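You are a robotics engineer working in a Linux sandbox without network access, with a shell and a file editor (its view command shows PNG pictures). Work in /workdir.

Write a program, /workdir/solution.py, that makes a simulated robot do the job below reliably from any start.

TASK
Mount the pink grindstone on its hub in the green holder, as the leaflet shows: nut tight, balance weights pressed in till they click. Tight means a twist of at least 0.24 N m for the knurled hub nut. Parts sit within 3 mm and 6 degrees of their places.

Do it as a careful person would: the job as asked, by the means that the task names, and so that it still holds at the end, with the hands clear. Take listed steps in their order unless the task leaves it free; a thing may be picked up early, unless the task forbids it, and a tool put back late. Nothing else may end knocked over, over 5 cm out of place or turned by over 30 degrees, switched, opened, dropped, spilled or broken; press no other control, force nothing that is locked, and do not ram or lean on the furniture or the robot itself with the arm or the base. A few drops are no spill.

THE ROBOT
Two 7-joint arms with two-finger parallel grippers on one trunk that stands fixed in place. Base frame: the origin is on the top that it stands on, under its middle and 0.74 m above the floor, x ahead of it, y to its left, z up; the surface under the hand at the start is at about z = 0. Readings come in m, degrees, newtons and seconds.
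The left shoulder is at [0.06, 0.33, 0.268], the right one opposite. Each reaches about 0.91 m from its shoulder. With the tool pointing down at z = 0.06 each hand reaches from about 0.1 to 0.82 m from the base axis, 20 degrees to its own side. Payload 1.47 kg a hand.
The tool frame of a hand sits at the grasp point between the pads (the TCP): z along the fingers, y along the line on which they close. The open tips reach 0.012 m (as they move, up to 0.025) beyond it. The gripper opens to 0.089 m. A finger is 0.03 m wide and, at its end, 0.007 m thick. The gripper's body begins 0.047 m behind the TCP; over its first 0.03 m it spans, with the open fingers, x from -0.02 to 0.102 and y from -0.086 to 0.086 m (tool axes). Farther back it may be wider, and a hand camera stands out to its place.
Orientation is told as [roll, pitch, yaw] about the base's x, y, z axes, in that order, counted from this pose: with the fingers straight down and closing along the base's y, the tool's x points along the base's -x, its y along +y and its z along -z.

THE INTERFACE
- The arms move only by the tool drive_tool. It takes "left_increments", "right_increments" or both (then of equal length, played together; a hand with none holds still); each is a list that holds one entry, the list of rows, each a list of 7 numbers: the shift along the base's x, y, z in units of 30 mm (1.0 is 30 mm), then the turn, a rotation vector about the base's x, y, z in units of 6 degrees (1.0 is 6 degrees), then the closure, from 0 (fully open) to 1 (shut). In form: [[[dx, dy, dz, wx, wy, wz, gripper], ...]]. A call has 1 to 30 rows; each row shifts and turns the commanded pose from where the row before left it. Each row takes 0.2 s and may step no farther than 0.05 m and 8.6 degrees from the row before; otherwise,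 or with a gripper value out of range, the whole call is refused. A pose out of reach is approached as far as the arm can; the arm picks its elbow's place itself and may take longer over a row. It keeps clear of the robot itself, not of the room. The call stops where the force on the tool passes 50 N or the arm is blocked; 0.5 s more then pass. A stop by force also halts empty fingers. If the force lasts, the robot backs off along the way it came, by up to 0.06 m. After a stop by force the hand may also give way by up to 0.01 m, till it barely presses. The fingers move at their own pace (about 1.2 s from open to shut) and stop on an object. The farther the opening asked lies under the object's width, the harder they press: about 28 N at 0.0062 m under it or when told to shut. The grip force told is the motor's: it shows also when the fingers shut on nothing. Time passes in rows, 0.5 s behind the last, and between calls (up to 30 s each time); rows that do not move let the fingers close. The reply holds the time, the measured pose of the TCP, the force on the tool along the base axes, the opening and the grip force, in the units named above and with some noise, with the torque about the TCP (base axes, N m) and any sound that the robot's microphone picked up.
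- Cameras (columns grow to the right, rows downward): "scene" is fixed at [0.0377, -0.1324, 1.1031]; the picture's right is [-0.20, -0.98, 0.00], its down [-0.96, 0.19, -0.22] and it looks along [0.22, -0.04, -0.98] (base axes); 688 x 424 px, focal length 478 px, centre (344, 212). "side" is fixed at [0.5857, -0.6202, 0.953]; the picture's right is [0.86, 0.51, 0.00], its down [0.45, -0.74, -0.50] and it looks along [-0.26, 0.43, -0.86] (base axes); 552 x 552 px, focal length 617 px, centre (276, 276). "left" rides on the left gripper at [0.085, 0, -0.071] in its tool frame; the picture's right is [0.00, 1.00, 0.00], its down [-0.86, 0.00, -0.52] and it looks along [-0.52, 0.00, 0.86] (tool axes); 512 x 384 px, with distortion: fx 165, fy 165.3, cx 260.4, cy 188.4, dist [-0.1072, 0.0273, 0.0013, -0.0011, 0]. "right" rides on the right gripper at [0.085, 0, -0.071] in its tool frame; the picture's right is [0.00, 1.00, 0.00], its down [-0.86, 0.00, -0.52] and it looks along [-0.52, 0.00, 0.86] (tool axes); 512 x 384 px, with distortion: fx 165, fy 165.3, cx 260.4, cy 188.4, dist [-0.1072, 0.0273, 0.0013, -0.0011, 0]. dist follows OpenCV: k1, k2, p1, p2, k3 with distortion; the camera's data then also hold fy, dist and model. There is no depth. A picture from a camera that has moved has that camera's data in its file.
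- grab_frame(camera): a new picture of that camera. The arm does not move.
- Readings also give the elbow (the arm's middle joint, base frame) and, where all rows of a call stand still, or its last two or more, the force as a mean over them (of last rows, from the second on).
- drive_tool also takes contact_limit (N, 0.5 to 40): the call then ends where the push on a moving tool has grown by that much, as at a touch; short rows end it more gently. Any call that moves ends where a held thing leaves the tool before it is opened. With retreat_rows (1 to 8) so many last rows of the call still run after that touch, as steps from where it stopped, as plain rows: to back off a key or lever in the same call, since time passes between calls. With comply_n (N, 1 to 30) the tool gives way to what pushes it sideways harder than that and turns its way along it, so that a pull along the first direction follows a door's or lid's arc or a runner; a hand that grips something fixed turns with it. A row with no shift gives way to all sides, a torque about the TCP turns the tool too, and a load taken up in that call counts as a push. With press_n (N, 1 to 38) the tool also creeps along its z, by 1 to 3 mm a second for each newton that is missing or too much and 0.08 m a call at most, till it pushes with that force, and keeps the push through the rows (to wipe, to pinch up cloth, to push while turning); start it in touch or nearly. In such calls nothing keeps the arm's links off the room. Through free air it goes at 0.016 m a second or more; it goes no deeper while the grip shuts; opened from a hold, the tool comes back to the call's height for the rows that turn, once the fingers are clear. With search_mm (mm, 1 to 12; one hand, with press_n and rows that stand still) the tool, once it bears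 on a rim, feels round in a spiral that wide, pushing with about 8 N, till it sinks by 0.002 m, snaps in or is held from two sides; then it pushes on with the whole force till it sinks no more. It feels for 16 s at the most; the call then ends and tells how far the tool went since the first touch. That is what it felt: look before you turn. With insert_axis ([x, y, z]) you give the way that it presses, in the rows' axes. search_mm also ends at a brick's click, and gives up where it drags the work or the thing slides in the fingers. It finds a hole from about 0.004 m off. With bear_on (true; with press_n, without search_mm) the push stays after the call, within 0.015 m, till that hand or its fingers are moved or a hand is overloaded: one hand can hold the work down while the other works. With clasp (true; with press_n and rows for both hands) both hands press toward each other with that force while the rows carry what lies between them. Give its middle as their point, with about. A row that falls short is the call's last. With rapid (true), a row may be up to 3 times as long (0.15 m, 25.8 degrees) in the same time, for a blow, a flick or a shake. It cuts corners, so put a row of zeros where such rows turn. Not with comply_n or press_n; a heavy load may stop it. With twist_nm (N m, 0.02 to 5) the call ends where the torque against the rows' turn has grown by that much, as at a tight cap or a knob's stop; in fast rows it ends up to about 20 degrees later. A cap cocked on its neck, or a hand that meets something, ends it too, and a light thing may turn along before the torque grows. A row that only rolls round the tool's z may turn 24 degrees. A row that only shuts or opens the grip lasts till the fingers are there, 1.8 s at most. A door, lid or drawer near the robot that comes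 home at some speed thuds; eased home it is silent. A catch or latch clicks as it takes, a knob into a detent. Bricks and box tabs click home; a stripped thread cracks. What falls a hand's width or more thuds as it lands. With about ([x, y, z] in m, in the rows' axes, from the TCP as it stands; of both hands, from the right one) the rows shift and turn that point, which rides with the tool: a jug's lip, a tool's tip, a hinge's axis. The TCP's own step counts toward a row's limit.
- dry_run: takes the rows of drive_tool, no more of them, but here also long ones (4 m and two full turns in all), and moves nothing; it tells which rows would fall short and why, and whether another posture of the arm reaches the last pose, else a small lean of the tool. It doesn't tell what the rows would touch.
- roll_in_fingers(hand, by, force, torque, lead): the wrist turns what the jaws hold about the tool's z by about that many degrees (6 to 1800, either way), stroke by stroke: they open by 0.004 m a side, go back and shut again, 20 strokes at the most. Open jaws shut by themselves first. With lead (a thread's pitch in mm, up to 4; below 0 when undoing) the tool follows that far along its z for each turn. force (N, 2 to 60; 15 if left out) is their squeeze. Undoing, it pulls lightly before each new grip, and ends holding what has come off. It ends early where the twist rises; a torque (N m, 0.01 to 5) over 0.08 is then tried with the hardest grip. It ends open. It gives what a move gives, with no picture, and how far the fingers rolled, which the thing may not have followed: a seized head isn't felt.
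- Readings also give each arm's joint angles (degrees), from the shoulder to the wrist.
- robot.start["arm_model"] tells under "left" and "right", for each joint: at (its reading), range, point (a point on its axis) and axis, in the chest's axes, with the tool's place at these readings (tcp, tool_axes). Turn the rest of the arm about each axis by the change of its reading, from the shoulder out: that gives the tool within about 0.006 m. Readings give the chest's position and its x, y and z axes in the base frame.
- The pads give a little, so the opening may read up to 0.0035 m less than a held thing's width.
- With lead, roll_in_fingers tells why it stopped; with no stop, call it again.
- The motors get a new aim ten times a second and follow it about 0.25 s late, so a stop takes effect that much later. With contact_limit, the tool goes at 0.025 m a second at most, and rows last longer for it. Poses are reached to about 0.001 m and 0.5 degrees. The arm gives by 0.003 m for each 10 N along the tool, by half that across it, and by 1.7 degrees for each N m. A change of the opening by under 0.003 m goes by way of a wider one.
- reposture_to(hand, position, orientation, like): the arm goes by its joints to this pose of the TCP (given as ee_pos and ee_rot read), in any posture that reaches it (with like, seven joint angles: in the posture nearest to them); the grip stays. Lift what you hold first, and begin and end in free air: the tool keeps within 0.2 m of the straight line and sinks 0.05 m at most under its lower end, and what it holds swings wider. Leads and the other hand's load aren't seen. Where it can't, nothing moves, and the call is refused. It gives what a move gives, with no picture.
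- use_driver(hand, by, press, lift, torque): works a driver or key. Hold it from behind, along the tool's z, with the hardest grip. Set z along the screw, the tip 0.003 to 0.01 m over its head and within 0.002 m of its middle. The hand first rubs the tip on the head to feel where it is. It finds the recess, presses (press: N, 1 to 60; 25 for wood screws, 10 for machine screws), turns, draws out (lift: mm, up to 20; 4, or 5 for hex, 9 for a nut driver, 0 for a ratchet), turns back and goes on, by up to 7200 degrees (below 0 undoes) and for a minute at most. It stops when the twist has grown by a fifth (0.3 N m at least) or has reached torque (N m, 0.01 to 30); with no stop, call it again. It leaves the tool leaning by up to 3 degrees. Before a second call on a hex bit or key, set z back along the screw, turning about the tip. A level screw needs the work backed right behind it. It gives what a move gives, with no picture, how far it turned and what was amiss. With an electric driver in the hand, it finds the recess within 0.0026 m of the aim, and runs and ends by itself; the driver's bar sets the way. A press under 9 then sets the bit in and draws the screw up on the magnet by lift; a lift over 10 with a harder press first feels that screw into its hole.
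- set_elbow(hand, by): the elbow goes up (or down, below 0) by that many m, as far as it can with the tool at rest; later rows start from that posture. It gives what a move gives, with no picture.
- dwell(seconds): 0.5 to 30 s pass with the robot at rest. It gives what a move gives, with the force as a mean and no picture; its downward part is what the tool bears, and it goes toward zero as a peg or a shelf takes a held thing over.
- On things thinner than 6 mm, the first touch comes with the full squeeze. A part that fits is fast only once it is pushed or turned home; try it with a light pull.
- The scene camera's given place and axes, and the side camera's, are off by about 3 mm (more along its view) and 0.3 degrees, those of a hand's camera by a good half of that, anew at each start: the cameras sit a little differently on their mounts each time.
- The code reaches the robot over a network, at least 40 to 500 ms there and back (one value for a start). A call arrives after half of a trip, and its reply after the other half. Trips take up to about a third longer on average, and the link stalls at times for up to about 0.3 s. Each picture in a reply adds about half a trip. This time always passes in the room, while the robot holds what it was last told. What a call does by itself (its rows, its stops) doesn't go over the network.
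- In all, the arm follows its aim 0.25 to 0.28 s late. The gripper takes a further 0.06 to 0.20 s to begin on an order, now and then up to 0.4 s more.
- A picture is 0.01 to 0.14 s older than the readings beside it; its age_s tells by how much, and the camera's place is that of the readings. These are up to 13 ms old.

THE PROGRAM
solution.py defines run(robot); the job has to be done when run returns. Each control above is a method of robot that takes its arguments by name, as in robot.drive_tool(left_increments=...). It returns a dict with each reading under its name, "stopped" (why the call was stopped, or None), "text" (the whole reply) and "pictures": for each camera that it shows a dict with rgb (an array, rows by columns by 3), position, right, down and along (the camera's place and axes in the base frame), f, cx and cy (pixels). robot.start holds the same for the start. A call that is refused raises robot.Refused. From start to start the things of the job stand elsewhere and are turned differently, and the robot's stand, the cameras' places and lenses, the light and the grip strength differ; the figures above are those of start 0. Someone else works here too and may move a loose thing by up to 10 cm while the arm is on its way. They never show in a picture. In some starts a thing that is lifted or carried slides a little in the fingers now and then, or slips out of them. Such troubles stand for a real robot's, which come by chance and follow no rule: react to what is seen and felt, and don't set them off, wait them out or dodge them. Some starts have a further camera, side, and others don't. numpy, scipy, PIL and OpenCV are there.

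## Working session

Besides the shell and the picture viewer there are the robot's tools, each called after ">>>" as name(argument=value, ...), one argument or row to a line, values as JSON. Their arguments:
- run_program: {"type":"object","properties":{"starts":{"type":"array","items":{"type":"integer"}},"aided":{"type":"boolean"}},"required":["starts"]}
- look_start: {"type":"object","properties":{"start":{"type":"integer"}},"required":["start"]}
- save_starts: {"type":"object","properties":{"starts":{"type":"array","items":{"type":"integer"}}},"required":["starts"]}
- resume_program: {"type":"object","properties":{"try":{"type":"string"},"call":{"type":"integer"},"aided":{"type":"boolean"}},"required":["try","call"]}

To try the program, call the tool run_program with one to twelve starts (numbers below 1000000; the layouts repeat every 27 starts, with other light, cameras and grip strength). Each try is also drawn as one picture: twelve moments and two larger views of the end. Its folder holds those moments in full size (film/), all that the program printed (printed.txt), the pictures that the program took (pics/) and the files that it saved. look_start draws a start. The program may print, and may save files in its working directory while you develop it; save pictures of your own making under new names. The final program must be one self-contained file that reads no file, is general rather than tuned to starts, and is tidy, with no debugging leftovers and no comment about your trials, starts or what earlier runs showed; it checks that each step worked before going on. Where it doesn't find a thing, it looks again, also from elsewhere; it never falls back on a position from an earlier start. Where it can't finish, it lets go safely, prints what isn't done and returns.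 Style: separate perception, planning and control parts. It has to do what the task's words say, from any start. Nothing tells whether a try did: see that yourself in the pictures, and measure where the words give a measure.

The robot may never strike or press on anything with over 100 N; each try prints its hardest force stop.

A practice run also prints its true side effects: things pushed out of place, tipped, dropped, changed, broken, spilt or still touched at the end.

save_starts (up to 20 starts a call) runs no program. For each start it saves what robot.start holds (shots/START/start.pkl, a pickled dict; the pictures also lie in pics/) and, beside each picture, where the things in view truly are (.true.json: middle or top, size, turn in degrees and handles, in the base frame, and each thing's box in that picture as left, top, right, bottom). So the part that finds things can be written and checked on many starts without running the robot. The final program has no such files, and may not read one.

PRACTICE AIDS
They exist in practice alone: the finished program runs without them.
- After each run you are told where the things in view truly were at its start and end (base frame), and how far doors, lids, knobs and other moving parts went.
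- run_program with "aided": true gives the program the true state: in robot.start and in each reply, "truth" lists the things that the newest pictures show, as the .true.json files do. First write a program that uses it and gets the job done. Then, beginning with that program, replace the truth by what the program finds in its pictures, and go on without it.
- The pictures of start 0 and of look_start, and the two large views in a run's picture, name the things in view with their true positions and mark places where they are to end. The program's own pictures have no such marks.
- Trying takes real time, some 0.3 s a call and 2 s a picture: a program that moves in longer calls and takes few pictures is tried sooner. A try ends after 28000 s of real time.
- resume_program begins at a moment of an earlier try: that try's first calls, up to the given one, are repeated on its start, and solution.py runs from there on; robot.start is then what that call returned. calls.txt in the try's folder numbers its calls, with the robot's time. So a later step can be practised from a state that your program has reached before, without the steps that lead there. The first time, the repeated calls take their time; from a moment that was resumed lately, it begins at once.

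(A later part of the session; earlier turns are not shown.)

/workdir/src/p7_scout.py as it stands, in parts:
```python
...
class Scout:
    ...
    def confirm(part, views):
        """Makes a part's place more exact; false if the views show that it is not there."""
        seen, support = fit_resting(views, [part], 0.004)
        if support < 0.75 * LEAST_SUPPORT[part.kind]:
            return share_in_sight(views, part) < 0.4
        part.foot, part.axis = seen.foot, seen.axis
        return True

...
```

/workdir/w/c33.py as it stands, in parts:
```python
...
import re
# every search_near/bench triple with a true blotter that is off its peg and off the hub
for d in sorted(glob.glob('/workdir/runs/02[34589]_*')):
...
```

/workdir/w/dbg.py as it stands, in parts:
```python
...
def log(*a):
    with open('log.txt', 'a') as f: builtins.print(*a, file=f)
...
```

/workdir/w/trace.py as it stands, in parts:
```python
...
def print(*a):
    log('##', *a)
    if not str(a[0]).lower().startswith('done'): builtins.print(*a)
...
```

>>> run_program(
  starts=[84,86,87,88,89,90,91,92],
  aided=true,
)

```text
start 84: the program ran to its end; ended at 617 s after 220 calls; force stops 0; side effects: none; picture: runs/030_start84/film.png
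truly, at the start (base frame, m): wheel hub middle [0.22, 0.332, 0.035], turned 68.0 degrees; blue card blotter middle [0.417, 0.322, 0.021], turned -116.0 degrees; pink grindstone middle [0.352, -0.205, 0.038], turned -122.0 degrees; blue card blotter middle [0.376, 0.235, 0.021], turned -116.0 degrees; outer flange middle [0.329, 0.069, 0.006], turned -167.0 degrees; knurled hub nut middle [0.109, -0.139, 0.01], turned 11.0 degrees; brass balance weight middle [0.243, -0.005, 0.012], turned 71.0 degrees; brass balance weight middle [0.184, -0.115, 0.012], turned 120.0 degrees; brass balance weight middle [0.346, -0.35, 0.012], turned 64.0 degrees; wheel rest middle [0.352, -0.205, 0.019], turned -122.0 degrees; leaflet middle [0.596, -0.073, 0.133], turned -92.0 degrees; blotter board middle [0.396, 0.278, 0.013], turned -116.0 degrees; weight block middle [0.255, -0.31, 0.007], turned -90.0 degrees
truly, at the end (base frame, m): wheel hub middle [0.33, -0.075, 0.066], turned 0.0 degrees; blue card blotter middle [0.33, -0.075, 0.056], turned 136.0 degrees; pink grindstone middle [0.352, -0.205, 0.038], turned -122.0 degrees; blue card blotter middle [0.367, -0.017, 0.011], turned 149.0 degrees; outer flange middle [0.329, 0.069, 0.006], turned -167.0 degrees; knurled hub nut middle [0.109, -0.139, 0.01], turned 11.0 degrees; brass balance weight middle [0.243, -0.005, 0.012], turned 71.0 degrees; brass balance weight middle [0.184, -0.115, 0.012], turned 120.0 degrees; brass balance weight middle [0.346, -0.35, 0.012], turned 64.0 degrees; weight block middle [0.255, -0.31, 0.007], turned -90.0 degrees; blotter board middle [0.396, 0.278, 0.013], turned -116.0 degrees; wheel rest middle [0.352, -0.205, 0.019], turned -122.0 degrees
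DROP blotter 0.95 [ 0.34 -0.06  0.15]
Setback: the blotter slipped out of the right hand.
Setback: no hand can take up the blotter at [ 0.367 -0.017  0.011].
Setback: no hand can take up the blotter at [ 0.367 -0.017  0.012].
Setback: no hand can take up the blotter at [ 0.367 -0.017  0.012].
Setback: no hand can take up the blotter at [ 0.367 -0.017  0.011].
Setback: no hand can take up the blotter at [ 0.367 -0.017  0.011].
Setback: no hand can take up the blotter at [ 0.367 -0.016  0.012].
Setback: no hand can take up the blotter at [ 0.367 -0.016  0.011].
Setback: no hand can take up the blotter at [ 0.367 -0.016  0.011].
Setback: no hand can take up the blotter at [ 0.367 -0.016  0.012].
Stopped: 9 attempts have failed. Not done: stone on, second blotter on, outer flange on, nut on the stud, nut tight, first weight in, second weight in, third weight in.

start 86: the program ran to its end; ended at 875 s after 519 calls; force stops 0; side effects: none; picture: runs/030_start86/film.png
truly, at the start (base frame, m): wheel hub middle [0.256, -0.047, 0.035], turned -19.0 degrees; blue card blotter middle [0.171, 0.128, 0.021], turned -73.0 degrees; pink grindstone middle [0.563, -0.324, 0.038], turned -17.0 degrees; blue card blotter middle [0.198, 0.036, 0.021], turned -73.0 degrees; outer flange middle [0.122, -0.032, 0.006], turned -5.0 degrees; knurled hub nut middle [0.19, -0.123, 0.01], turned 6.0 degrees; brass balance weight middle [0.494, -0.129, 0.012], turned -71.0 degrees; brass balance weight middle [0.343, -0.047, 0.012], turned -32.0 degrees; brass balance weight middle [0.412, -0.073, 0.012], turned 11.0 degrees; leaflet middle [0.587, 0.044, 0.133], turned -47.0 degrees; weight block middle [0.47, -0.393, 0.007], turned -45.0 degrees; blotter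 board middle [0.185, 0.082, 0.013], turned -73.0 degrees; wheel rest middle [0.563, -0.324, 0.019], turned -17.0 degrees
truly, at the end (base frame, m): wheel hub middle [0.357, -0.173, 0.066], turned -45.0 degrees; blue card blotter middle [0.339, -0.118, 0.016], turned -121.0 degrees; pink grindstone middle [0.356, -0.174, 0.065], turned -28.0 degrees; blue card blotter middle [0.356, -0.174, 0.056], turned -133.0 degrees; outer flange middle [0.122, -0.032, 0.006], turned -5.0 degrees; knurled hub nut middle [0.19, -0.123, 0.01], turned 6.0 degrees; brass balance weight middle [0.494, -0.129, 0.012], turned -71.0 degrees; brass balance weight middle [0.343, -0.047, 0.012], turned -32.0 degrees; brass balance weight middle [0.412, -0.073, 0.012], turned 11.0 degrees; blotter board middle [0.185, 0.082, 0.013], turned -73.0 degrees; weight block middle [0.47, -0.393, 0.007], turned -45.0 degrees; wheel rest middle [0.563, -0.324, 0.019], turned -18.0 degrees
DROP blotter 0.94 [ 0.36 -0.15  0.14]
Setback: the blotter slipped out of the right hand.
Setback: no hand can take up the blotter at [ 0.338 -0.118  0.017].
Setback: no hand can take up the blotter at [ 0.338 -0.118  0.017].
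Setback: no hand can take up the blotter at [ 0.338 -0.118  0.017].
Setback: no hand can take up the blotter at [ 0.338 -0.118  0.017].
Setback: no hand can take up the blotter at [ 0.338 -0.118  0.017].
Setback: no hand can take up the blotter at [ 0.338 -0.119  0.016].
Setback: no hand can take up the blotter at [ 0.338 -0.118  0.016].
Setback: no hand can take up the blotter at [ 0.338 -0.118  0.017].
Setback: no hand can take up the blotter at [ 0.338 -0.118  0.017].
Stopped: 9 attempts have failed. Not done: second blotter on, outer flange on, nut on the stud, nut tight, first weight in, second weight in, third weight in.

start 87: the program ran to its end; ended at 824 s after 452 calls; force stops 0; side effects: none; picture: runs/030_start87/film.png
truly, at the start (base frame, m): wheel hub middle [0.443, -0.076, 0.035], turned 82.0 degrees; blue card blotter middle [0.289, 0.267, 0.021], turned -123.0 degrees; pink grindstone middle [0.406, -0.228, 0.038], turned -92.0 degrees; blue card blotter middle [0.237, 0.187, 0.021], turned -123.0 degrees; outer flange middle [0.381, 0.051, 0.006], turned 39.0 degrees; knurled hub nut middle [0.221, -0.203, 0.01], turned 10.0 degrees; brass balance weight middle [0.153, -0.167, 0.012], turned 49.0 degrees; brass balance weight middle [0.304, -0.345, 0.012], turned -87.0 degrees; brass balance weight middle [0.191, -0.088, 0.012], turned 72.0 degrees; leaflet middle [0.64, -0.025, 0.133], turned -92.0 degrees; wheel rest middle [0.406, -0.228, 0.019], turned -92.0 degrees; weight block middle [0.255, -0.31, 0.007], turned -90.0 degrees; blotter board middle [0.263, 0.227, 0.013], turned -123.0 degrees
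truly, at the end (base frame, m): wheel hub middle [0.33, -0.075, 0.066], turned 90.0 degrees; blue card blotter middle [0.329, -0.075, 0.073], turned -142.0 degrees; pink grindstone middle [0.33, -0.075, 0.065], turned -82.0 degrees; blue card blotter middle [0.33, -0.075, 0.056], turned -152.0 degrees; outer flange middle [0.381, 0.051, 0.006], turned 39.0 degrees; knurled hub nut middle [0.221, -0.203, 0.01], turned 10.0 degrees; brass balance weight middle [0.153, -0.167, 0.012], turned 49.0 degrees; brass balance weight middle [0.304, -0.345, 0.012], turned -87.0 degrees; brass balance weight middle [0.191, -0.088, 0.012], turned 72.0 degrees; weight block middle [0.255, -0.31, 0.007], turned -90.0 degrees; blotter board middle [0.263, 0.227, 0.013], turned -123.0 degrees; wheel rest middle [0.406, -0.228, 0.019], turned -91.0 degrees
DROP blotter 0.13 [0.31 0.23 0.15]
Setback: the blotter slipped out of the right hand.
DROP blotter 0.08 [0.32 0.2  0.15]
Setback: the blotter slipped out of the right hand.
Setback: the blotter slipped out of the left hand.
Setback: the blotter slipped out of the left hand.
Setback: the blotter slipped out of the right hand.
Setback: the blotter slipped out of the left hand.
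Setback: the blotter slipped out of the right hand.
Setback: the blotter slipped out of the left hand.
Stopped: end of test. Not done: outer flange on, nut on the stud, nut tight, first weight in, second weight in, third weight in.

start 88: the program ran to its end; ended at 529 s after 275 calls; force stops 0; side effects: none; picture: runs/030_start88/film.png
truly, at the start (base frame, m): wheel hub middle [0.441, 0.088, 0.035], turned 70.0 degrees; blue card blotter middle [0.477, 0.292, 0.021], turned -125.0 degrees; pink grindstone middle [0.399, -0.308, 0.038], turned -86.0 degrees; blue card blotter middle [0.422, 0.213, 0.021], turned -125.0 degrees; outer flange middle [0.183, 0.081, 0.006], turned 56.0 degrees; knurled hub nut middle [0.461, -0.075, 0.01], turned -66.0 degrees; brass balance weight middle [0.416, -0.028, 0.012], turned 163.0 degrees; brass balance weight middle [0.346, -0.205, 0.012], turned 1.0 degrees; brass balance weight middle [0.425, -0.139, 0.012], turned -45.0 degrees; wheel rest middle [0.399, -0.308, 0.019], turned -86.0 degrees; black crate middle [0.67, -0.485, 0.052], turned -87.0 degrees; leaflet middle [0.647, -0.057, 0.133], turned -90.0 degrees; blotter board middle [0.45, 0.252, 0.013], turned -125.0 degrees; weight block middle [0.255, -0.31, 0.007], turned -90.0 degrees
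truly, at the end (base frame, m): wheel hub middle [0.33, -0.075, 0.066], turned -1.0 degrees; blue card blotter middle [0.33, -0.075, 0.056], turned 147.0 degrees; pink grindstone middle [0.33, -0.075, 0.065], turned -80.0 degrees; blue card blotter middle [0.33, -0.075, 0.073], turned -147.0 degrees; outer flange middle [0.183, 0.081, 0.006], turned 56.0 degrees; knurled hub nut middle [0.461, -0.075, 0.01], turned -66.0 degrees; brass balance weight middle [0.416, -0.028, 0.012], turned 163.0 degrees; brass balance weight middle [0.346, -0.205, 0.012], turned 1.0 degrees; brass balance weight middle [0.425, -0.139, 0.012], turned -45.0 degrees; wheel rest middle [0.399, -0.307, 0.019], turned -86.0 degrees; weight block middle [0.255, -0.31, 0.007], turned -90.0 degrees; blotter board middle [0.45, 0.252, 0.013], turned -125.0 degrees
DROP blotter 0.07 [0.42 0.2  0.15]
Setback: the blotter slipped out of the right hand.
DROP blotter 0.05 [0.42 0.16 0.14]
Setback: the blotter slipped out of the right hand.
Stopped: end of test. Not done: outer flange on, nut on the stud, nut tight, first weight in, second weight in, third weight in.

start 89: the program ran to its end; ended at 793 s after 449 calls; force stops 0; side effects: none; picture: runs/030_start89/film.png
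truly, at the start (base frame, m): wheel hub middle [0.359, 0.399, 0.035], turned 25.0 degrees; blue card blotter middle [0.262, 0.235, 0.021], turned -108.0 degrees; pink grindstone middle [0.323, -0.284, 0.038], turned -88.0 degrees; blue card blotter middle [0.233, 0.144, 0.021], turned -108.0 degrees; outer flange middle [0.169, 0.038, 0.006], turned 19.0 degrees; knurled hub nut middle [0.182, -0.184, 0.01], turned -146.0 degrees; brass balance weight middle [0.178, -0.117, 0.012], turned 119.0 degrees; brass balance weight middle [0.339, -0.174, 0.012], turned 121.0 degrees; brass balance weight middle [0.43, -0.298, 0.012], turned 166.0 degrees; wheel rest middle [0.323, -0.284, 0.019], turned -88.0 degrees; weight block middle [0.255, -0.31, 0.007], turned -90.0 degrees; blotter board middle [0.248, 0.19, 0.013], turned -108.0 degrees; leaflet middle [0.644, -0.066, 0.133], turned -98.0 degrees
truly, at the end (base frame, m): wheel hub middle [0.33, -0.075, 0.066], turned 0.0 degrees; blue card blotter middle [0.344, -0.052, 0.088], turned -122.0 degrees; pink grindstone middle [0.331, -0.074, 0.065], turned -88.0 degrees; blue card blotter middle [0.331, -0.074, 0.056], turned -139.0 degrees; outer flange middle [0.169, 0.038, 0.006], turned 19.0 degrees; knurled hub nut middle [0.182, -0.184, 0.01], turned -146.0 degrees; brass balance weight middle [0.178, -0.117, 0.012], turned 119.0 degrees; brass balance weight middle [0.339, -0.174, 0.012], turned 121.0 degrees; brass balance weight middle [0.43, -0.298, 0.012], turned 166.0 degrees; wheel rest middle [0.324, -0.283, 0.019], turned -88.0 degrees; weight block middle [0.255, -0.31, 0.007], turned -90.0 degrees; blotter board middle [0.248, 0.19, 0.013], turned -108.0 degrees
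DROP blotter 0.13 [0.28 0.2  0.15]
Setback: the blotter slipped out of the right hand.
DROP blotter 0.85 [ 0.35 -0.04  0.15]
Setback: the blotter slipped out of the right hand.
Setback: no hand can take up the blotter at [ 0.342 -0.056  0.074].
Setback: no hand can take up the blotter at [ 0.342 -0.056  0.074].
Setback: no hand can take up the blotter at [ 0.342 -0.056  0.074].
Setback: no hand can take up the blotter at [ 0.333 -0.025  0.028].
Setback: no hand can take up the blotter at [ 0.359 -0.05   0.004].
Setback: no hand can take up the blotter at [ 0.342 -0.056  0.074].
Setback: the blotter is no longer where it was seen.
Setback: no hand can take up the blotter at [ 0.354 -0.033  0.012].
Stopped: 9 attempts have failed. Not done: second blotter on, outer flange on, nut on the stud, nut tight, first weight in, second weight in, third weight in.

start 90: the program ran to its end; ended at 460 s after 303 calls; force stops 0; side effects: none; picture: runs/030_start90/film.png
truly, at the start (base frame, m): wheel hub middle [0.294, -0.062, 0.035], turned -104.0 degrees; blue card blotter middle [0.144, 0.092, 0.021], turned -31.0 degrees; pink grindstone middle [0.526, -0.268, 0.038], turned -62.0 degrees; blue card blotter middle [0.226, 0.042, 0.021], turned -31.0 degrees; outer flange middle [0.207, -0.186, 0.006], turned -121.0 degrees; knurled hub nut middle [0.594, -0.334, 0.01], turned -158.0 degrees; brass balance weight middle [0.285, -0.323, 0.012], turned -103.0 degrees; brass balance weight middle [0.274, -0.23, 0.012], turned -8.0 degrees; brass balance weight middle [0.438, -0.128, 0.012], turned 101.0 degrees; leaflet middle [0.534, 0.056, 0.133], turned -49.0 degrees; weight block middle [0.47, -0.392, 0.007], turned -45.0 degrees; wheel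 rest middle [0.526, -0.268, 0.019], turned -62.0 degrees; blotter board middle [0.185, 0.067, 0.013], turned -31.0 degrees
truly, at the end (base frame, m): wheel hub middle [0.357, -0.173, 0.066], turned -45.0 degrees; blue card blotter middle [0.357, -0.173, 0.056], turned -99.0 degrees; pink grindstone middle [0.357, -0.173, 0.065], turned -82.0 degrees; blue card blotter middle [0.357, -0.173, 0.073], turned -57.0 degrees; outer flange middle [0.207, -0.186, 0.006], turned -121.0 degrees; knurled hub nut middle [0.594, -0.334, 0.01], turned -158.0 degrees; brass balance weight middle [0.285, -0.323, 0.012], turned -103.0 degrees; brass balance weight middle [0.274, -0.23, 0.012], turned -8.0 degrees; brass balance weight middle [0.438, -0.128, 0.012], turned 101.0 degrees; blotter board middle [0.185, 0.067, 0.013], turned -31.0 degrees; leaflet middle [0.534, 0.056, 0.133], turned -49.0 degrees; weight block middle [0.47, -0.392, 0.007], turned -45.0 degrees
DROP blotter 0.86 [ 0.35 -0.13  0.14]
Setback: the blotter slipped out of the right hand.
DROP blotter 0.97 [ 0.36 -0.17  0.14]
Setback: the blotter slipped out of the right hand.
Stopped: end of test. Not done: outer flange on, nut on the stud, nut tight, first weight in, second weight in, third weight in.

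start 91: the program ran to its end; ended at 916 s after 445 calls; force stops 0; side effects: none; picture: runs/030_start91/film.png
truly, at the start (base frame, m): wheel hub middle [0.203, 0.226, 0.035], turned -147.0 degrees; blue card blotter middle [0.433, 0.235, 0.021], turned -104.0 degrees; pink grindstone middle [0.369, -0.309, 0.038], turned -99.0 degrees; blue card blotter middle [0.41, 0.142, 0.021], turned -104.0 degrees; outer flange middle [0.279, 0.067, 0.006], turned -123.0 degrees; knurled hub nut middle [0.13, -0.104, 0.01], turned -11.0 degrees; brass balance weight middle [0.21, -0.262, 0.012], turned 159.0 degrees; brass balance weight middle [0.32, -0.198, 0.012], turned -134.0 degrees; brass balance weight middle [0.179, -0.137, 0.012], turned -69.0 degrees; blotter board middle [0.422, 0.189, 0.013], turned -104.0 degrees; leaflet middle [0.634, -0.068, 0.133], turned -94.0 degrees; wheel rest middle [0.369, -0.309, 0.019], turned -99.0 degrees; black crate middle [0.67, -0.485, 0.052], turned -87.0 degrees; weight block middle [0.255, -0.31, 0.007], turned -90.0 degrees
truly, at the end (base frame, m): wheel hub middle [0.33, -0.075, 0.066], turned 179.0 degrees; blue card blotter middle [0.338, -0.062, 0.092], turned -179.0 degrees; pink grindstone middle [0.331, -0.075, 0.065], turned -93.0 degrees; blue card blotter middle [0.331, -0.075, 0.056], turned -120.0 degrees; outer flange middle [0.279, 0.067, 0.006], turned -123.0 degrees; knurled hub nut middle [0.13, -0.104, 0.01], turned -11.0 degrees; brass balance weight middle [0.21, -0.262, 0.012], turned 159.0 degrees; brass balance weight middle [0.32, -0.198, 0.012], turned -134.0 degrees; brass balance weight middle [0.179, -0.137, 0.012], turned -69.0 degrees; blotter board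 middle [0.422, 0.189, 0.013], turned -104.0 degrees; wheel rest middle [0.369, -0.309, 0.019], turned -99.0 degrees; weight block middle [0.255, -0.31, 0.007], turned -90.0 degrees; leaflet middle [0.634, -0.068, 0.133], turned -94.0 degrees
DROP blotter 0.80 [ 0.37 -0.01  0.16]
Setback: the blotter slipped out of the right hand.
Setback: no hand can take up the blotter at [ 0.367 -0.014  0.011].
Setback: no hand can take up the blotter at [ 0.367 -0.014  0.011].
Setback: no hand can take up the blotter at [ 0.367 -0.014  0.01 ].
Setback: no hand can take up the blotter at [ 0.367 -0.014  0.01 ].
Setback: no hand can take up the blotter at [ 0.367 -0.014  0.011].
DROP blotter 0.91 [ 0.34 -0.05  0.15]
Setback: the blotter slipped out of the left hand.
Stopped: no loose blotter is to be seen in a pose from which it can be mounted. Not done: second blotter on, outer flange on, nut on the stud, nut tight, first weight in, second weight in, third weight in.

start 92: the program ran to its end; ended at 701 s after 311 calls; force stops 0; side effects: none; picture: runs/030_start92/film.png
truly, at the start (base frame, m): wheel hub middle [0.285, 0.159, 0.035], turned -95.0 degrees; blue card blotter middle [0.225, 0.03, 0.021], turned -25.0 degrees; pink grindstone middle [0.565, -0.278, 0.038], turned -47.0 degrees; blue card blotter middle [0.312, -0.01, 0.021], turned -25.0 degrees; outer flange middle [0.236, -0.213, 0.006], turned 66.0 degrees; knurled hub nut middle [0.589, -0.396, 0.01], turned -125.0 degrees; brass balance weight middle [0.194, -0.158, 0.012], turned 142.0 degrees; brass balance weight middle [0.457, -0.556, 0.012], turned -136.0 degrees; brass balance weight middle [0.316, -0.391, 0.012], turned 146.0 degrees; weight block middle [0.47, -0.393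, 0.007], turned -45.0 degrees; leaflet middle [0.581, 0.042, 0.133], turned -39.0 degrees; blotter board middle [0.269, 0.01, 0.013], turned -25.0 degrees; wheel rest middle [0.565, -0.278, 0.019], turned -47.0 degrees
truly, at the end (base frame, m): wheel hub middle [0.357, -0.173, 0.066], turned 134.0 degrees; blue card blotter middle [0.357, -0.173, 0.056], turned -85.0 degrees; pink grindstone middle [0.357, -0.173, 0.065], turned -50.0 degrees; blue card blotter middle [0.357, -0.173, 0.073], turned -22.0 degrees; outer flange middle [0.236, -0.213, 0.006], turned 66.0 degrees; knurled hub nut middle [0.589, -0.396, 0.01], turned -125.0 degrees; brass balance weight middle [0.194, -0.158, 0.012], turned 142.0 degrees; brass balance weight middle [0.457, -0.556, 0.012], turned -136.0 degrees; brass balance weight middle [0.316, -0.391, 0.012], turned 146.0 degrees; blotter board middle [0.269, 0.01, 0.013], turned -25.0 degrees; weight block middle [0.47, -0.393, 0.007], turned -45.0 degrees; leaflet middle [0.581, 0.042, 0.133], turned -39.0 degrees
DROP blotter 0.08 [ 0.32 -0.02  0.14]
Setback: the blotter slipped out of the left hand.
Setback: no hand can take up the blotter at [ 0.329 -0.035  0.014].
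Setback: no hand can take up the blotter at [ 0.329 -0.035  0.014].
Setback: no hand can take up the blotter at [ 0.329 -0.035  0.014].
DROP blotter 0.11 [ 0.34 -0.06  0.15]
Setback: the blotter slipped out of the left hand.
Stopped: end of test. Not done: outer flange on, nut on the stud, nut tight, first weight in, second weight in, third weight in.
```

```bash
cd /workdir/w; cat > c35.py <<'EOF'
import glob,re,numpy as np
seen=set();n=0
for d in sorted(glob.glob('/workdir/runs/0[12]*_start*')):
    try: txt=open(d+'/log.txt').read()
    except: continue
    if 'DROP' in txt or '<< grasp' not in txt: continue
    n+=1
    for m in re.finditer(r'>> grasp \[(\w+) \[(.*?)\].*\n((?:(?!>> grasp|>> release).*\n)*)',txt):
        R=re.findall(r'([\d.]+) (drive|repos|dwell) \w [^\[]*\[(.*?)\].* w ([\d.]+) ([\d.]+)(.*)',m[3])
        g=[i for i,r in enumerate(R) if float(r[4])>1.5]
        if not g: continue
        w0=float(R[g[0]][3]);p0=np.array(R[g[0]][2].split(),float)
        for i in range(g[0]+1,len(R)):
            r=R[i]
            if float(r[3])<w0-0.001 and float(r[4])<1:
                p=np.array(r[2].split(),float);pp=np.array(R[i-1][2].split(),float)
                print(d[-11:],m[1],'call',i-g[0],r[1],'t %.1f..%.1f'%(float(R[i-1][0])-float(R[g[0]][0]),float(r[0])-float(R[g[0]][0])),'moved %d..%d'%(np.linalg.norm((pp-p0)[:2]),np.linalg.norm((p-p0)[:2])),'up %d..%d'%((pp-p0)[2],(p-p0)[2]),'F',R[i-1][4],'left' if 'left the' in r[5] else '');break
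print(n)
EOF
python3 c35.py; cd ..; grep -h "HELD" runs/01[89]_*/log.txt runs/029_*/log.txt | awk '{gsub(/[\[\]]/," "); if ($6>1.5||$6<-1.5) print}' | cut -c1-150 | head -20
```

```text
017_start10 blotter call 8 drive t 13.9..15.2 moved 230..230 up 65..62 F 2.8 left
018_start22 blotter call 3 repos t 3.6..6.1 moved 2..445 up 102..270 F 3.8 
019_start22 blotter call 3 repos t 3.5..6.0 moved 0..445 up 104..271 F 6.6 
/019_start6 blotter call 8 drive t 12.2..15.3 moved 343..343 up 64..46 F 3.8 left
029_start73 flange call 5 drive t 7.6..10.4 moved 130..130 up 122..93 F 28.2 left
029_start74 nut call 2 drive t 1.6..3.4 moved 0..25 up 8..103 F 26.5 left
029_start76 blotter call 3 repos t 3.6..6.1 moved 0..445 up 102..271 F 8.2 
029_start77 weight call 4 repos t 7.5..9.7 moved 617..124 up 356..121 F 0.0 left
029_start84 blotter call 3 repos t 3.8..6.0 moved 2..400 up 103..103 F 2.7 left
48
   HELD weight moved  -0.   0.2  1.6  pitch 0.0 -> -0.0 before: ERR  -0.4  0.1  0.5  tilt 1 yaw 144.0
   HELD hub moved   0.  -0.3  3.8  pitch -0.0 -> -0.0 before: ERR  -2.5 -1.9  0.1  tilt 9 yaw -97.0
   HELD flange moved  -0.   0.1  6.9  pitch 0.0 -> 0.0 before: ERR  0.8 1.3 6.7  tilt 0 yaw 165.0
   HELD hub moved  -0.   0.1  7.2  pitch -0.0 -> 0.0 before: ERR  1.  0.9 4.9  tilt 1 yaw -116.0
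   HELD weight moved  -0.   0.1  1.7  pitch -0.0 -> -0.0 before: ERR   0.2 -0.5  1.1  tilt 1 yaw -7.0
```

```bash
cd /workdir; awk '/Done: hub/{f=1} f{print} /Done: first/{exit}' runs/029_start76/log.txt | grep -v "view\|SHARE" | sed -n 9,26p | cut -c1-200; echo; grep -B9 -A2 "weight slipped" runs/029_start77/log.txt | cut -c1-200; echo;  grep -B12 -A2 "flange slipped" runs/029_start73/log.txt | cut -c1-200;  grep -B5 -A1 "nut slipped" runs/029_start74/log.txt | cut -c1-200
```

```text
   FIT confirm blotter [485.5 -11.3  20. ] ax [0. 0.] s0.87 ERR [-0.5 -0.3  0. ] tilt 0 yaw -86.0
    129.3 drive l contact_limit=5 [485.9 -11.   37.2] [0.0, 0.0, 30.0] F [-0.2, 0.4, 0.2] Mz 0.0 w 0.0721 0.1  
    131.2 drive l  [485.9 -11.   37.3] [0.0, 0.0, 30.0] F [-0.4, 0.4, 1.1] Mz 0.0 w 0.0576 8.0  
    132.8 drive l  [485.9 -10.9  45.1] [0.0, 0.0, 30.0] F [-0.2, 0.0, 0.2] Mz -0.02 w 0.0576 7.8  
    134.8 drive l  [486.3 -11.  139.4] [-0.1, 0.0, 30.0] F [0.4, 0.5, 0.7] Mz 0.03 w 0.0576 8.2  
<< grasp True
    137.3 repos r  [ 313.8 -422.3  308.7] [-0.2, 0.1, 159.7] F [-0.5, 0.7, 0.1] Mz 0.03 w 0.0392 0.0 dq1 
    139.3 repos l  [ 332.2 -173.8  140. ] [0.2, 0.0, 0.1] F [0.4, -0.9, -0.2] Mz -0.01 w 0.0576 8.0 dq2 
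    140.3 dwell l  [ 332.  -173.8  139.9] [0.2, 0.0, 0.1] F [0.2, -0.3, -0.1] Mz 0.04 w 0.0576 8.3  
   FIT check_grip blotter [ 331.5 -173.7  122.6] ax [ 0.  -0.2] s0.75 ERR [-0.5  0.3 -0.4] tilt 1 yaw -116.0
   HELD blotter moved [ 0. -0.  0.] pitch 0.0 -> -0.0 before: ERR [-0.5  0.3 -0.4] tilt 1 yaw -116.0
    143.5 drive l contact_limit=6 [ 328.8 -175.9  113.1] [-0.3, 0.2, 0.0] F [-0.3, -0.5, 0.1] Mz -0.02 w 0.0576 7.9  
    144.7 drive l contact_limit=6 [ 330.4 -175.2  111.8] [0.2, 0.0, 0.0] F [0.9, -0.3, -0.1] Mz 0.03 w 0.0576 8.2  
    145.7 dwell l  [ 330.4 -175.3  112. ] [0.2, 0.0, 0.1] F [0.7, 0.3, 0.0] Mz 0.02 w 0.0576 8.4  
   FIT check_grip blotter [ 329.9 -175.2   94.7] ax [ 0.  -0.2] s0.73 ERR [-1.1 -0.2 -0.3] tilt 1 yaw -116.0
   HELD blotter moved [0. 0. 0.] pitch -0.0 -> -0.0 before: ERR [-1.1 -0.2 -0.3] tilt 1 yaw -116.0
    147.2 drive l contact_limit=6 [ 331.4 -174.7  102.2] [0.2, 0.0, 0.1] F [0.2, 1.9, -0.2] Mz 0.0 w 0.0576 8.3  
    148.4 drive l contact_limit=6 [ 329.9 -175.6  102.7] [-0.2, -0.2, -0.3] F [0.5, 0.2, 0.3] Mz -0.01 w 0.0576 7.7  

   FIT confirm weight [ 286.  -345.4    0. ] ax [0. 0.] s0.74 ERR [-0.  -0.4 -0.5] tilt 0 yaw -125.0
    826.3 drive r contact_limit=5 [ 302.  -349.7   31.3] [0.2, -15.1, 164.9] F [-0.3, 0.1, 0.6] Mz -0.01 w 0.0257 0.1  
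    827.9 drive r  [ 302.2 -349.7   31.4] [0.2, -15.1, 164.9] F [-0.2, 0.7, 1.0] Mz 0.0 w 0.0121 19.9  
    829.6 drive r  [ 303.4 -350.7   39.6] [0.2, -15.0, 164.9] F [0.9, 0.5, -0.2] Mz -0.02 w 0.0121 19.2  
    831.9 drive r  [ 334.5 -357.9  156.7] [0.2, -15.0, 164.9] F [-0.4, -0.5, -0.7] Mz -0.01 w 0.0121 19.2  
<< grasp True
    835.4 repos l  [238.4 264.6 387.9] [-0.2, 0.1, 160.3] F [0.0, 0.4, 0.0] Mz 0.02 w 0.0196 0.0 dq1 
    837.6 repos r  [ 358.1 -237.9  153. ] [0.3, -14.7, 105.7] F [0.1, 0.2, 0.0] Mz -0.03 w 0.0036 0.0 dq18 STOP stopped (right hand): the held thing left the tool; the commanded pose is now the measur
      > heard: thud
## Setback: the weight slipped out of the right hand.
>> release [right]
    838.9 drive r  [ 358.2 -238.3  153. ] [0.3, -14.7, 105.7] F [-0.4, 0.2, 0.5] Mz -0.02 w 0.0192 0.1  

    218.1 drive l  [ 184.9 -222.8   27.8] [-0.1, 15.3, 45.0] F [-0.2, 0.1, 0.3] Mz 0.0 w 0.0577 27.3  
    219.9 drive l  [ 184.6 -222.5   35.1] [-0.1, 15.3, 45.0] F [0.3, 0.1, -2.2] Mz -0.02 w 0.0577 27.2  
    222.3 drive l  [ 209.  -199.4  150.5] [0.0, 14.9, 45.1] F [0.2, -0.2, -1.3] Mz -0.01 w 0.0577 27.3  
<< grasp True
    224.4 repos l  [163.3 -94.  150.6] [-0.1, 15.0, 15.0] F [-0.6, 0.5, -2.2] Mz 0.03 w 0.0577 27.2 dq6 
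    225.7 dwell l  [163.6 -94.1 150.5] [-0.1, 15.0, 15.1] F [-1.1, -0.7, -1.5] Mz 0.03 w 0.0577 28.2  
   view 30 left persist/mount_stone/clear_round_holder/set_aside/set_down/check_grip
   FIT check_grip flange [162.6 -94.4 122.7] ax [-0.   0.1] s0.71 ERR [-0.4 -0.4 -0.3] tilt 0 yaw 82.0
   HELD flange moved [0. 0. 0.] pitch 15.0 -> 15.0 before: ERR [-0.4 -0.4 -0.3] tilt 0 yaw 82.0
<< rise 0.1227
    228.5 drive l contact_limit=5 [155.9 -95.3 121.3] [0.1, 15.0, 15.1] F [-0.4, 0.1, 0.3] Mz 0.01 w 0.0491 0.1  STOP stopped in row 3 (left hand): the held thing left the tool; the commanded pose is 
      > heard: thud
## Setback: the flange slipped out of the left hand.
>> release [left]
    229.9 drive l  [155.9 -95.3 121.1] [0.1, 15.0, 15.1] F [0.4, -0.3, 0.0] Mz 0.03 w 0.0724 0.1  
    427.8 drive l contact_limit=5 [364.3 -24.8  33.6] [0.0, 15.0, 44.9] F [0.1, -0.1, -0.2] Mz -0.03 w 0.043 0.1  
    428.9 drive l contact_limit=5 [364.7 -23.9  32.1] [0.0, 15.0, 44.9] F [0.5, 0.3, 0.6] Mz 0.02 w 0.043 0.0  
    430.1 drive l  [364.7 -24.   32.1] [0.0, 15.0, 44.9] F [0.7, -0.1, 0.2] Mz 0.0 w 0.03 26.2  
    431.7 drive l  [365.1 -24.   40.6] [0.0, 15.0, 44.9] F [0.9, -0.2, -1.3] Mz 0.02 w 0.03 26.5  
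    433.5 drive l  [382.1  -5.9 135.4] [-0.6, 14.9, 44.9] F [0.6, 0.4, 2.4] Mz 0.01 w 0.0196 0.0  STOP stopped in row 7 (left hand): the held thing left the tool; the commanded pose is now the measure
## Setback: the nut slipped out of the left hand.
>> release [left]
```

```bash
cd /workdir; python3 w/sm.py 030 | sed 's/{the blotter slipped out of the/{SL/g; s/search_near/sn/g; s/{no hand can take up the blotter at[^}]*}/NH/g' | cut -c1-420; awk '/Done: stone on/{f=1} f&&/slipped/{n++} n>=1&&n<3{print}' runs/030_start87/log.txt | grep -v "view\|SHARE\|dwell\|repos" | cut -c1-215 | head -48
```

```text
84 hu:l-15 | bl:r0 {DROP blotter 0.95 [ 0.34 -0.06  0.15]} {SL right hand.} sn !inspect bl:l0 | set_aside sn NH set_aside sn NH set_aside sn NH set_aside sn NH set_aside sn NH set_aside sn NH set_aside sn NH set_aside sn NH set_aside sn NH {Stopped: 9 attempts have failed. Not done: stone on, second blotter on, outer flange on}
86 hu:l0 | bl:r0 {DROP blotter 0.94 [ 0.36 -0.15  0.14]} {SL right hand.} sn sn sn !inspect bl:r0 | st:-0.009 | search_bench set_aside sn NH search_bench set_aside sn NH search_bench set_aside sn NH search_bench set_aside sn NH search_bench set_aside sn NH search_bench set_aside sn NH search_bench set_aside sn NH search_bench set_aside sn NH search_bench set_aside sn NH {Stopped: 9 attempts have failed. Not done: sec
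87 hu:l0 | bl:r0 {DROP blotter 0.13 [0.31 0.23 0.15]} (thud) {SL right hand.} sn sn !inspect bl:r0 | st:-0.009 | bl:r-2 {DROP blotter 0.08 [0.32 0.2  0.15]} (thud) {SL right hand.} sn sn !inspect bl:r45 !grasp bl:l-35 {SL left hand.} sn bl:r45 !grasp bl:l-35 {SL left hand.} sn bl:r45 {SL right hand.} sn bl:r45 !grasp bl:l-35 {SL left hand.} sn bl:r45 {SL right hand.} sn bl:r45 !grasp bl:l-35 {SL left hand.} | {Stoppe
88 hu:l0 | bl:r0 {DROP blotter 0.07 [0.42 0.2  0.15]} {SL right hand.} sn sn !inspect bl:l0 | st:-0.009 | bl:r1 {DROP blotter 0.05 [0.42 0.16 0.14]} (thud) {SL right hand.} sn sn !inspect bl:r-2 | {Stopped: end of test. Not done: outer flange on, nut on the stud, nut tight, first weig}
89 hu:l0 | bl:r0 {DROP blotter 0.13 [0.28 0.2  0.15]} (thud) {SL right hand.} sn sn !inspect bl:r0 !inspect press | st:-0.009 | bl:r42 {DROP blotter 0.85 [ 0.35 -0.04  0.15]} {SL right hand.} sn sn !inspect search_bench sn set_aside sn NH set_aside sn NH search_bench sn set_aside sn NH set_aside sn NH set_aside sn NH search_bench sn set_aside sn NH set_aside bl:l60 sn {the blotter is no longer where it was seen.} set
90 hu:l0 | bl:r0 {DROP blotter 0.86 [ 0.35 -0.13  0.14]} {SL right hand.} sn !inspect bl:r57 !inspect press !inspect bl:l-19 | st:-0.009 | bl:r0 {DROP blotter 0.97 [ 0.36 -0.17  0.14]} {SL right hand.} !inspect press !inspect bl:l17 | {Stopped: end of test. Not done: outer flange on, nut on the stud, nut tight, first weig}
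91 hu:r15 | bl:r0 {DROP blotter 0.80 [ 0.37 -0.01  0.16]} (thud) {SL right hand.} sn !inspect bl:r0 | set_aside sn NH set_aside sn NH set_aside sn NH set_aside sn NH set_aside sn NH st:-0.009 | bl:l51 {DROP blotter 0.91 [ 0.34 -0.05  0.15]} {SL left hand.} sn sn !inspect search_bench sn sn sn sn sn sn sn sn sn sn sn sn sn sn sn {Stopped: no loose blotter is to be seen in a pose from which it can be mounted. Not don}
92 search_bench hu:r0 | bl:l0 {DROP blotter 0.08 [ 0.32 -0.02  0.14]} (thud) {SL left hand.} sn !inspect bl:r0 | set_aside sn NH set_aside sn NH set_aside sn NH st:-0.009 | bl:l-1 {DROP blotter 0.11 [ 0.34 -0.06  0.15]} (thud) {SL left hand.} sn !inspect bl:l3 | {Stopped: end of test. Not done: outer flange on, nut on the stud, nut tight, first weig}
## Setback: the blotter slipped out of the right hand.
>> release [right]
    393.4 drive r  [330.  -79.8 143.2] [0.1, -15.1, -89.9] F [-0.7, -0.7, 0.1] Mz -0.02 w 0.0719 0.1  
    395.3 drive r  [329.3 -75.9 157.7] [0.1, -15.1, -89.9] F [0.5, -0.3, 1.1] Mz -0.02 w 0.0719 0.1  
    396.7 drive r  [330.1 -74.9 163.3] [0.1, -15.1, -89.9] F [-0.5, 0.5, 0.8] Mz 0.0 w 0.0719 0.0  
<< release blotter [330.2 -75.  122.9] ax [-0.2 -0. ]
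>> inspect [blotter; 0.0730]
   FIT inspect blotter [331.8 -74.5  72.7] ax [9.  4.4] s0.00 ERR [ 2.   0.6 17.7] tilt 0 yaw -152.0
>> search_near [[ 0.332  -0.0744  0.0737]]
   FIT fit_fallen nut [ 220.9 -206.4   14.5] ax [14.9 55.3] s0.33 ERR [2.2 5.3 4.5] tilt 0 yaw 10.0
   FIT fit_fallen nut [380.2 -19.8  87.5] ax [-41. -40.] s0.24 ERR [152.8 177.   77.5] tilt 0 yaw 10.0
>> note [[flange [380.   50.5  -0. ] ax [0. 0.]; nut [ 220.6 -203.3    0. ] ax [0. 0.]; weight [190.6 -88.1   0. ] ax [0. 0.]; weight [ 152.5 -167.4    0. ] ax [0. 0.]]]
>> search_near [[0.3163 0.2227 0.1429]]
   FIT fit_fallen blotter [321.5 188.7  -1.5] ax [ 0.4 -1.5] s0.85 ERR [-0.5 -0.4 -1.5] tilt 0 yaw -150.0
   FIT fit_fallen blotter [321.5 188.7  -1.5] ax [ 0.4 -1.5] s0.85 ERR [-0.5 -0.4 -1.5] tilt 0 yaw -150.0
   FIT fit_fallen flange [364.3  73.4  25.4] ax [ 9.4 -3.8] s0.36 ERR [-15.7  22.   25.3] tilt 0 yaw 39.0
   FIT fit_fallen nut [359.2  73.6  14.5] ax [ 49.2 -29.4] s0.31 ERR [145.9 272.    4.5] tilt 0 yaw 10.0
>> note [[blotter [321.4 188.6   0. ] ax [0. 0.]; flange [380.3  51.    0. ] ax [0. 0.]]]
<< inspect False
   cpu 7.8
    444.1 drive r  [413.6 103.8 162. ] [0.0, 4.9, -30.0] F [-0.4, -0.3, 0.7] Mz -0.01 w 0.0697 0.1  
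>> grasp [blotter [321.4 188.6   0. ] ax [0. 0.]; right [431. 125. 148.] yaw -30 pitch 45 c0.4; blotter [-15.1   0.   20.9] ax [40.5  0. ]]
   FIT confirm blotter [321.1 188.7   0. ] ax [0. 0.] s0.85 ERR [-0.9 -0.3  0. ] tilt 0 yaw -150.0
    450.8 drive r  [341.4 177.8  44.1] [-0.2, 45.1, -30.3] F [0.0, -0.6, 0.0] Mz 0.02 w 0.0697 0.0  
   FIT confirm blotter [321.4 189.3   0. ] ax [0. 0.] s0.85 ERR [-0.6  0.3  0. ] tilt 0 yaw -150.0
    455.1 drive r contact_limit=5 [324.5 187.3  25.6] [0.5, 44.9, -29.8] F [-0.2, -0.2, -1.2] Mz -0.02 w 0.0697 0.3  
    456.6 drive r  [325.1 187.7  27.6] [0.4, 45.0, -29.8] F [0.1, -1.5, 4.0] Mz 0.02 w 0.053 0.3  
    458.1 drive r  [325.  187.4  27.8] [0.4, 45.0, -29.8] F [0.9, 0.0, 5.5] Mz -0.01 w 0.0509 1.4  
    460.1 drive r  [324.8 187.2  28. ] [0.3, 45.0, -29.9] F [0.1, -1.1, 0.4] Mz 0.02 w 0.07 0.0  
    463.2 drive r  [431.5 125.1 145.4] [0.3, 45.0, -29.9] F [0.7, 0.3, -0.5] Mz 0.02 w 0.07 0.1  
   FIT confirm blotter [321.4 189.3   0. ] ax [0. 0.] s0.85 ERR [-0.6  0.3  0. ] tilt 0 yaw -150.0
<< grasp False
    466.1 drive l  [238.6 394.6 387.9] [-0.1, -0.1, -160.1] F [0.3, 0.9, 0.6] Mz 0.02 w 0.0701 0.1  
>> grasp [blotter [321.4 189.3   0. ] ax [0. 0.]; left [396. 147. 149.] yaw 150 pitch -35 c0.5; blotter [15.2  0.  20.8] ax [-32.9   0. ]]
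   FIT confirm blotter [322.1 191.9   0. ] ax [0. 0.] s0.83 ERR [-0.9 -0.1  0. ] tilt 0 yaw -148.0
    476.9 drive l  [333.8 185.7  45.5] [0.2, -34.8, 149.9] F [-0.3, -0.9, -0.3] Mz -0.02 w 0.0701 0.1  
   FIT confirm blotter [322.1 191.9   0. ] ax [0. 0.] s0.00 ERR [-0.9 -0.1  0. ] tilt 0 yaw -148.0
    480.9 drive l contact_limit=5 [321.6 192.8  25.4] [0.2, -34.9, 149.8] F [0.5, 0.1, 0.1] Mz 0.01 w 0.0701 0.0  
    482.5 drive l  [322.4 191.7  26.6] [-0.1, -34.9, 150.0] F [-0.5, 0.0, 3.6] Mz -0.03 w 0.057 8.2  
    484.1 drive l  [321.7 192.5  31.5] [-0.2, -35.0, 150.1] F [0.5, -0.8, 0.1] Mz -0.02 w 0.0527 0.2  STOP stopped in row 5 (left hand): the held thing left the tool; the commanded pose is now the measured one
    487.0 drive l  [394.7 146.  148.2] [-0.2, -35.0, 150.1] F [0.7, -0.1, 0.6] Mz -0.03 w 0.0529 0.1  
## Setback: the blotter slipped out of the left hand.
>> release [left]
    488.4 drive l  [394.6 146.2 148. ] [-0.2, -35.0, 150.1] F [-0.4, 0.0, -0.6] Mz -0.01 w 0.0699 0.0  
    490.5 drive l  [404.7 141.8 163.2] [-0.2, -35.0, 150.1] F [0.4, 0.5, 0.3] Mz -0.01 w 0.0699 0.1  
    491.9 drive l  [404.4 142.2 169.2] [-0.2, -35.0, 150.1] F [-0.3, -0.3, 0.6] Mz 0.04 w 0.0699 0.1  
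<< release blotter [394.4 146.3 121.6] ax [-0.1 -0.1]
>> search_near [[0.3944 0.1462 0.1226]]
```

```bash
cd /workdir/w; cat > c36.py <<'EOF'
import glob,re,sys,numpy as np
for d in sorted(glob.glob('/workdir/runs/%s_start*'%sys.argv[1])):
    txt=open(d+'/log.txt').read()
    for m in re.finditer(r'>> grasp \[blotter \[(.*?)\] ax \[(.*?)\]; (\w).*pitch (-?\d+) .*; blotter \[(.*?)\].*\n((?:(?!>> grasp|>> release).*\n)*)',txt):
        z=float(m[1].split()[2])
        if z>3: continue
        R=re.findall(r'([\d.]+) (drive|repos|dwell) '+m[3]+r' ([^\[]*)\[(.*?)\].* F \[(.*?)\].* w ([\d.]+) ([\d.]+)(.*)',m[6])
        i=[k for k,r in enumerate(R) if float(r[5])<0.062]
        if not i: continue
        i=i[0];e=re.findall(r'FIT confirm.* s([\d.]+) ERR \[(.*?)\]',m[6])
        print(d[-11:],m[3],m[4],m[5].split()[0],'err',e[min(1,len(e)-1)],*['| z%s Fz%s w%.1f g%s'%(r[3].split()[2],r[4].split()[2],float(r[5])*1000,r[6]) for r in R[i-1:i+2]],'=>','FAIL' if 'grasp False' in m[6] else 'DROP' if 'DROP' in m[6] else 'SLIP%d'%(len(R)-i) if 'slipped' in m[6] else 'ok')
EOF
python3 c36.py '02[5-9]'; python3 c36.py 030; ls ../runs | cut -c1-3 | uniq | tr '\n' ' '; ls -t *.py | head -20 | tr '\n' ' '
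```

```text
025_start59 r 0 -0. err ('0.71', '-0.2  0.2  0. ') | z22.3 Fz-0.1 w71.9 g0.0 | z23.3 Fz3.2 w55.0 g0.2 | z22. Fz0.0 w72.2 g0.1 => FAIL
025_start59 r 0 -0. err ('0.80', '0.1 0.4 0. ') | z21.1 Fz-0.2 w72.2 g0.1 | z23.3 Fz5.4 w53.9 g2.2 | z23.5 Fz-0.2 w72.2 g0.1 => FAIL
025_start59 l 0 -0. err ('0.82', '0.1 0.4 0. ') | z21.3 Fz0.2 w72.3 g0.0 | z23.4 Fz6.5 w53.9 g2.4 | z23.7 Fz-0.1 w72.3 g0.0 => FAIL
025_start59 l 0 -0. err ('0.74', '-0.7 -0.4  0. ') | z21. Fz-0.1 w72.3 g0.1 | z24.9 Fz1.0 w55.0 g0.1 | z24.8 Fz0.6 w72.0 g0.1 => FAIL
025_start59 r 0 -0. err ('0.82', '-0.2  0.1  0. ') | z21.2 Fz0.0 w72.2 g0.2 | z22.1 Fz3.4 w56.1 g2.5 | z28.5 Fz-0.9 w55.2 g0.0 => SLIP3
025_start59 r 0 -0. err ('0.81', '-0.8  0.3  0. ') | z21.8 Fz-0.5 w72.2 g0.0 | z22.6 Fz0.8 w55.3 g0.2 | z21.5 Fz-0.8 w72.1 g0.0 => FAIL
025_start59 r 0 -0. err ('0.81', ' 0.7 -0.4  0. ') | z22.4 Fz-0.2 w72.1 g0.1 | z22.6 Fz0.1 w55.5 g0.5 | z22.5 Fz0.4 w72.4 g0.1 => FAIL
025_start59 l 0 -0. err ('0.82', '0.3 0.6 0. ') | z21.1 Fz-0.1 w72.2 g0.1 | z22.5 Fz3.6 w55.5 g0.6 | z21.4 Fz-0.2 w72.4 g0.1 => FAIL
025_start59 l 0 -0. err ('0.83', '-0.4 -0.4  0. ') | z21.6 Fz0.3 w72.4 g0.1 | z23. Fz2.5 w54.8 g0.8 | z21.5 Fz0.0 w71.8 g0.0 => FAIL
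025_start59 l 30 -10.8 err ('0.84', '0. 0. 0.') | z26.6 Fz1.2 w71.8 g0.1 | z26.5 Fz0.4 w55.6 g1.2 | z26.5 Fz0.1 w72.6 g0.1 => FAIL
025_start59 r 30 -10.8 err ('0.82', '-0.3  0.4  0. ') | z25.9 Fz0.3 w72.4 g0.1 | z26.4 Fz1.1 w55.8 g1.1 | z34.6 Fz-1.2 w56.1 g0.9 => ok
025_start60 r 0 -0. err ('0.82', '-0.2  0.4  0. ') | z21.5 Fz-0.2 w72.1 g0.0 | z22.4 Fz1.8 w55.2 g0.0 | z21.7 Fz-0.2 w72.4 g0.1 => FAIL
025_start60 r 0 -0. err ('0.82', ' 0.6 -0.9  0. ') | z20.7 Fz0.6 w72.4 g0.0 | z21.9 Fz2.4 w55.7 g0.6 | z28.6 Fz0.7 w55.7 g0.8 => SLIP4
030_start87 r 45 -15.1 err ('0.85', '-0.6  0.3  0. ') | z25.6 Fz-1.2 w69.7 g0.3 | z27.6 Fz4.0 w53.0 g0.3 | z27.8 Fz5.5 w50.9 g1.4 => FAIL
030_start87 l -35 15.2 err ('0.00', '-0.9 -0.1  0. ') | z25.4 Fz0.1 w70.1 g0.0 | z26.6 Fz3.6 w57.0 g8.2 | z31.5 Fz0.1 w52.7 g0.2 => SLIP3
030_start87 r 45 -15.1 err ('0.85', '-0.7  0.5  0. ') | z26.3 Fz0.3 w70.0 g0.0 | z27.7 Fz3.4 w53.4 g0.8 | z27.9 Fz4.6 w51.3 g1.7 => FAIL
030_start87 l -35 15.2 err ('0.00', ' 0.2 -0.3  0. ') | z25.7 Fz0.3 w69.9 g0.0 | z26.6 Fz2.8 w56.8 g7.6 | z28.6 Fz-0.2 w52.8 g0.1 => SLIP3
030_start87 r 45 -15.1 err ('0.85', '-0.2  0.3  0. ') | z25.7 Fz-0.3 w70.3 g0.1 | z27.4 Fz2.9 w54.3 g3.0 | z27.8 Fz3.4 w52.4 g1.6 => SLIP4
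030_start87 r 45 -15.1 err ('0.85', '-0.4  0.   0. ') | z25.3 Fz-1.0 w69.7 g0.1 | z27.6 Fz2.9 w54.0 g2.8 | z27.9 Fz3.9 w51.6 g2.1 => FAIL
030_start87 l -35 15.2 err ('0.00', '-0.2 -0.3  0. ') | z26. Fz-0.3 w69.8 g0.0 | z27.2 Fz3.2 w55.4 g4.9 | z27.2 Fz2.3 w55.4 g5.2 => SLIP4
030_start87 r 45 -15.1 err ('0.85', '-0.2  0.7  0. ') | z25.4 Fz-0.5 w69.5 g0.1 | z26.1 Fz2.4 w56.8 g7.5 | z28.9 Fz0.9 w52.7 g0.1 => SLIP3
030_start87 r 45 -15.1 err ('0.84', '-0.7  0.2  0. ') | z25.8 Fz0.1 w69.9 g0.1 | z27.5 Fz2.8 w53.5 g1.6 | z27.9 Fz3.4 w50.9 g1.2 => FAIL
030_start87 l -35 15.2 err ('0.00', '-0.3 -0.2  0. ') | z26.2 Fz-0.8 w69.6 g0.0 | z26.6 Fz1.4 w56.5 g6.1 | z34.5 Fz0.1 w56.5 g5.9 => SLIP9
003 004 005 006 007 008 009 010 011 012 013 014 015 016 017 018 019 020 021 022 023 024 025 026 027 028 029 030 c36.py c35.py drop_b.py c34.py e5.py c33.py c32.py c31.py c30.py fake.py e4.py e3.py c29.py trace.py e2.py e1.py drop.py e12.py x1.py c28.py Traceback (most recent call last):
  File "/workdir/w/c36.py", line 3, in <module>
    txt=open(d+'/log.txt').read()
        ~~~~^^^^^^^^^^^^^^
FileNotFoundError: [Errno 2] No such file or directory: '/workdir/runs/026_start59/log.txt'
```

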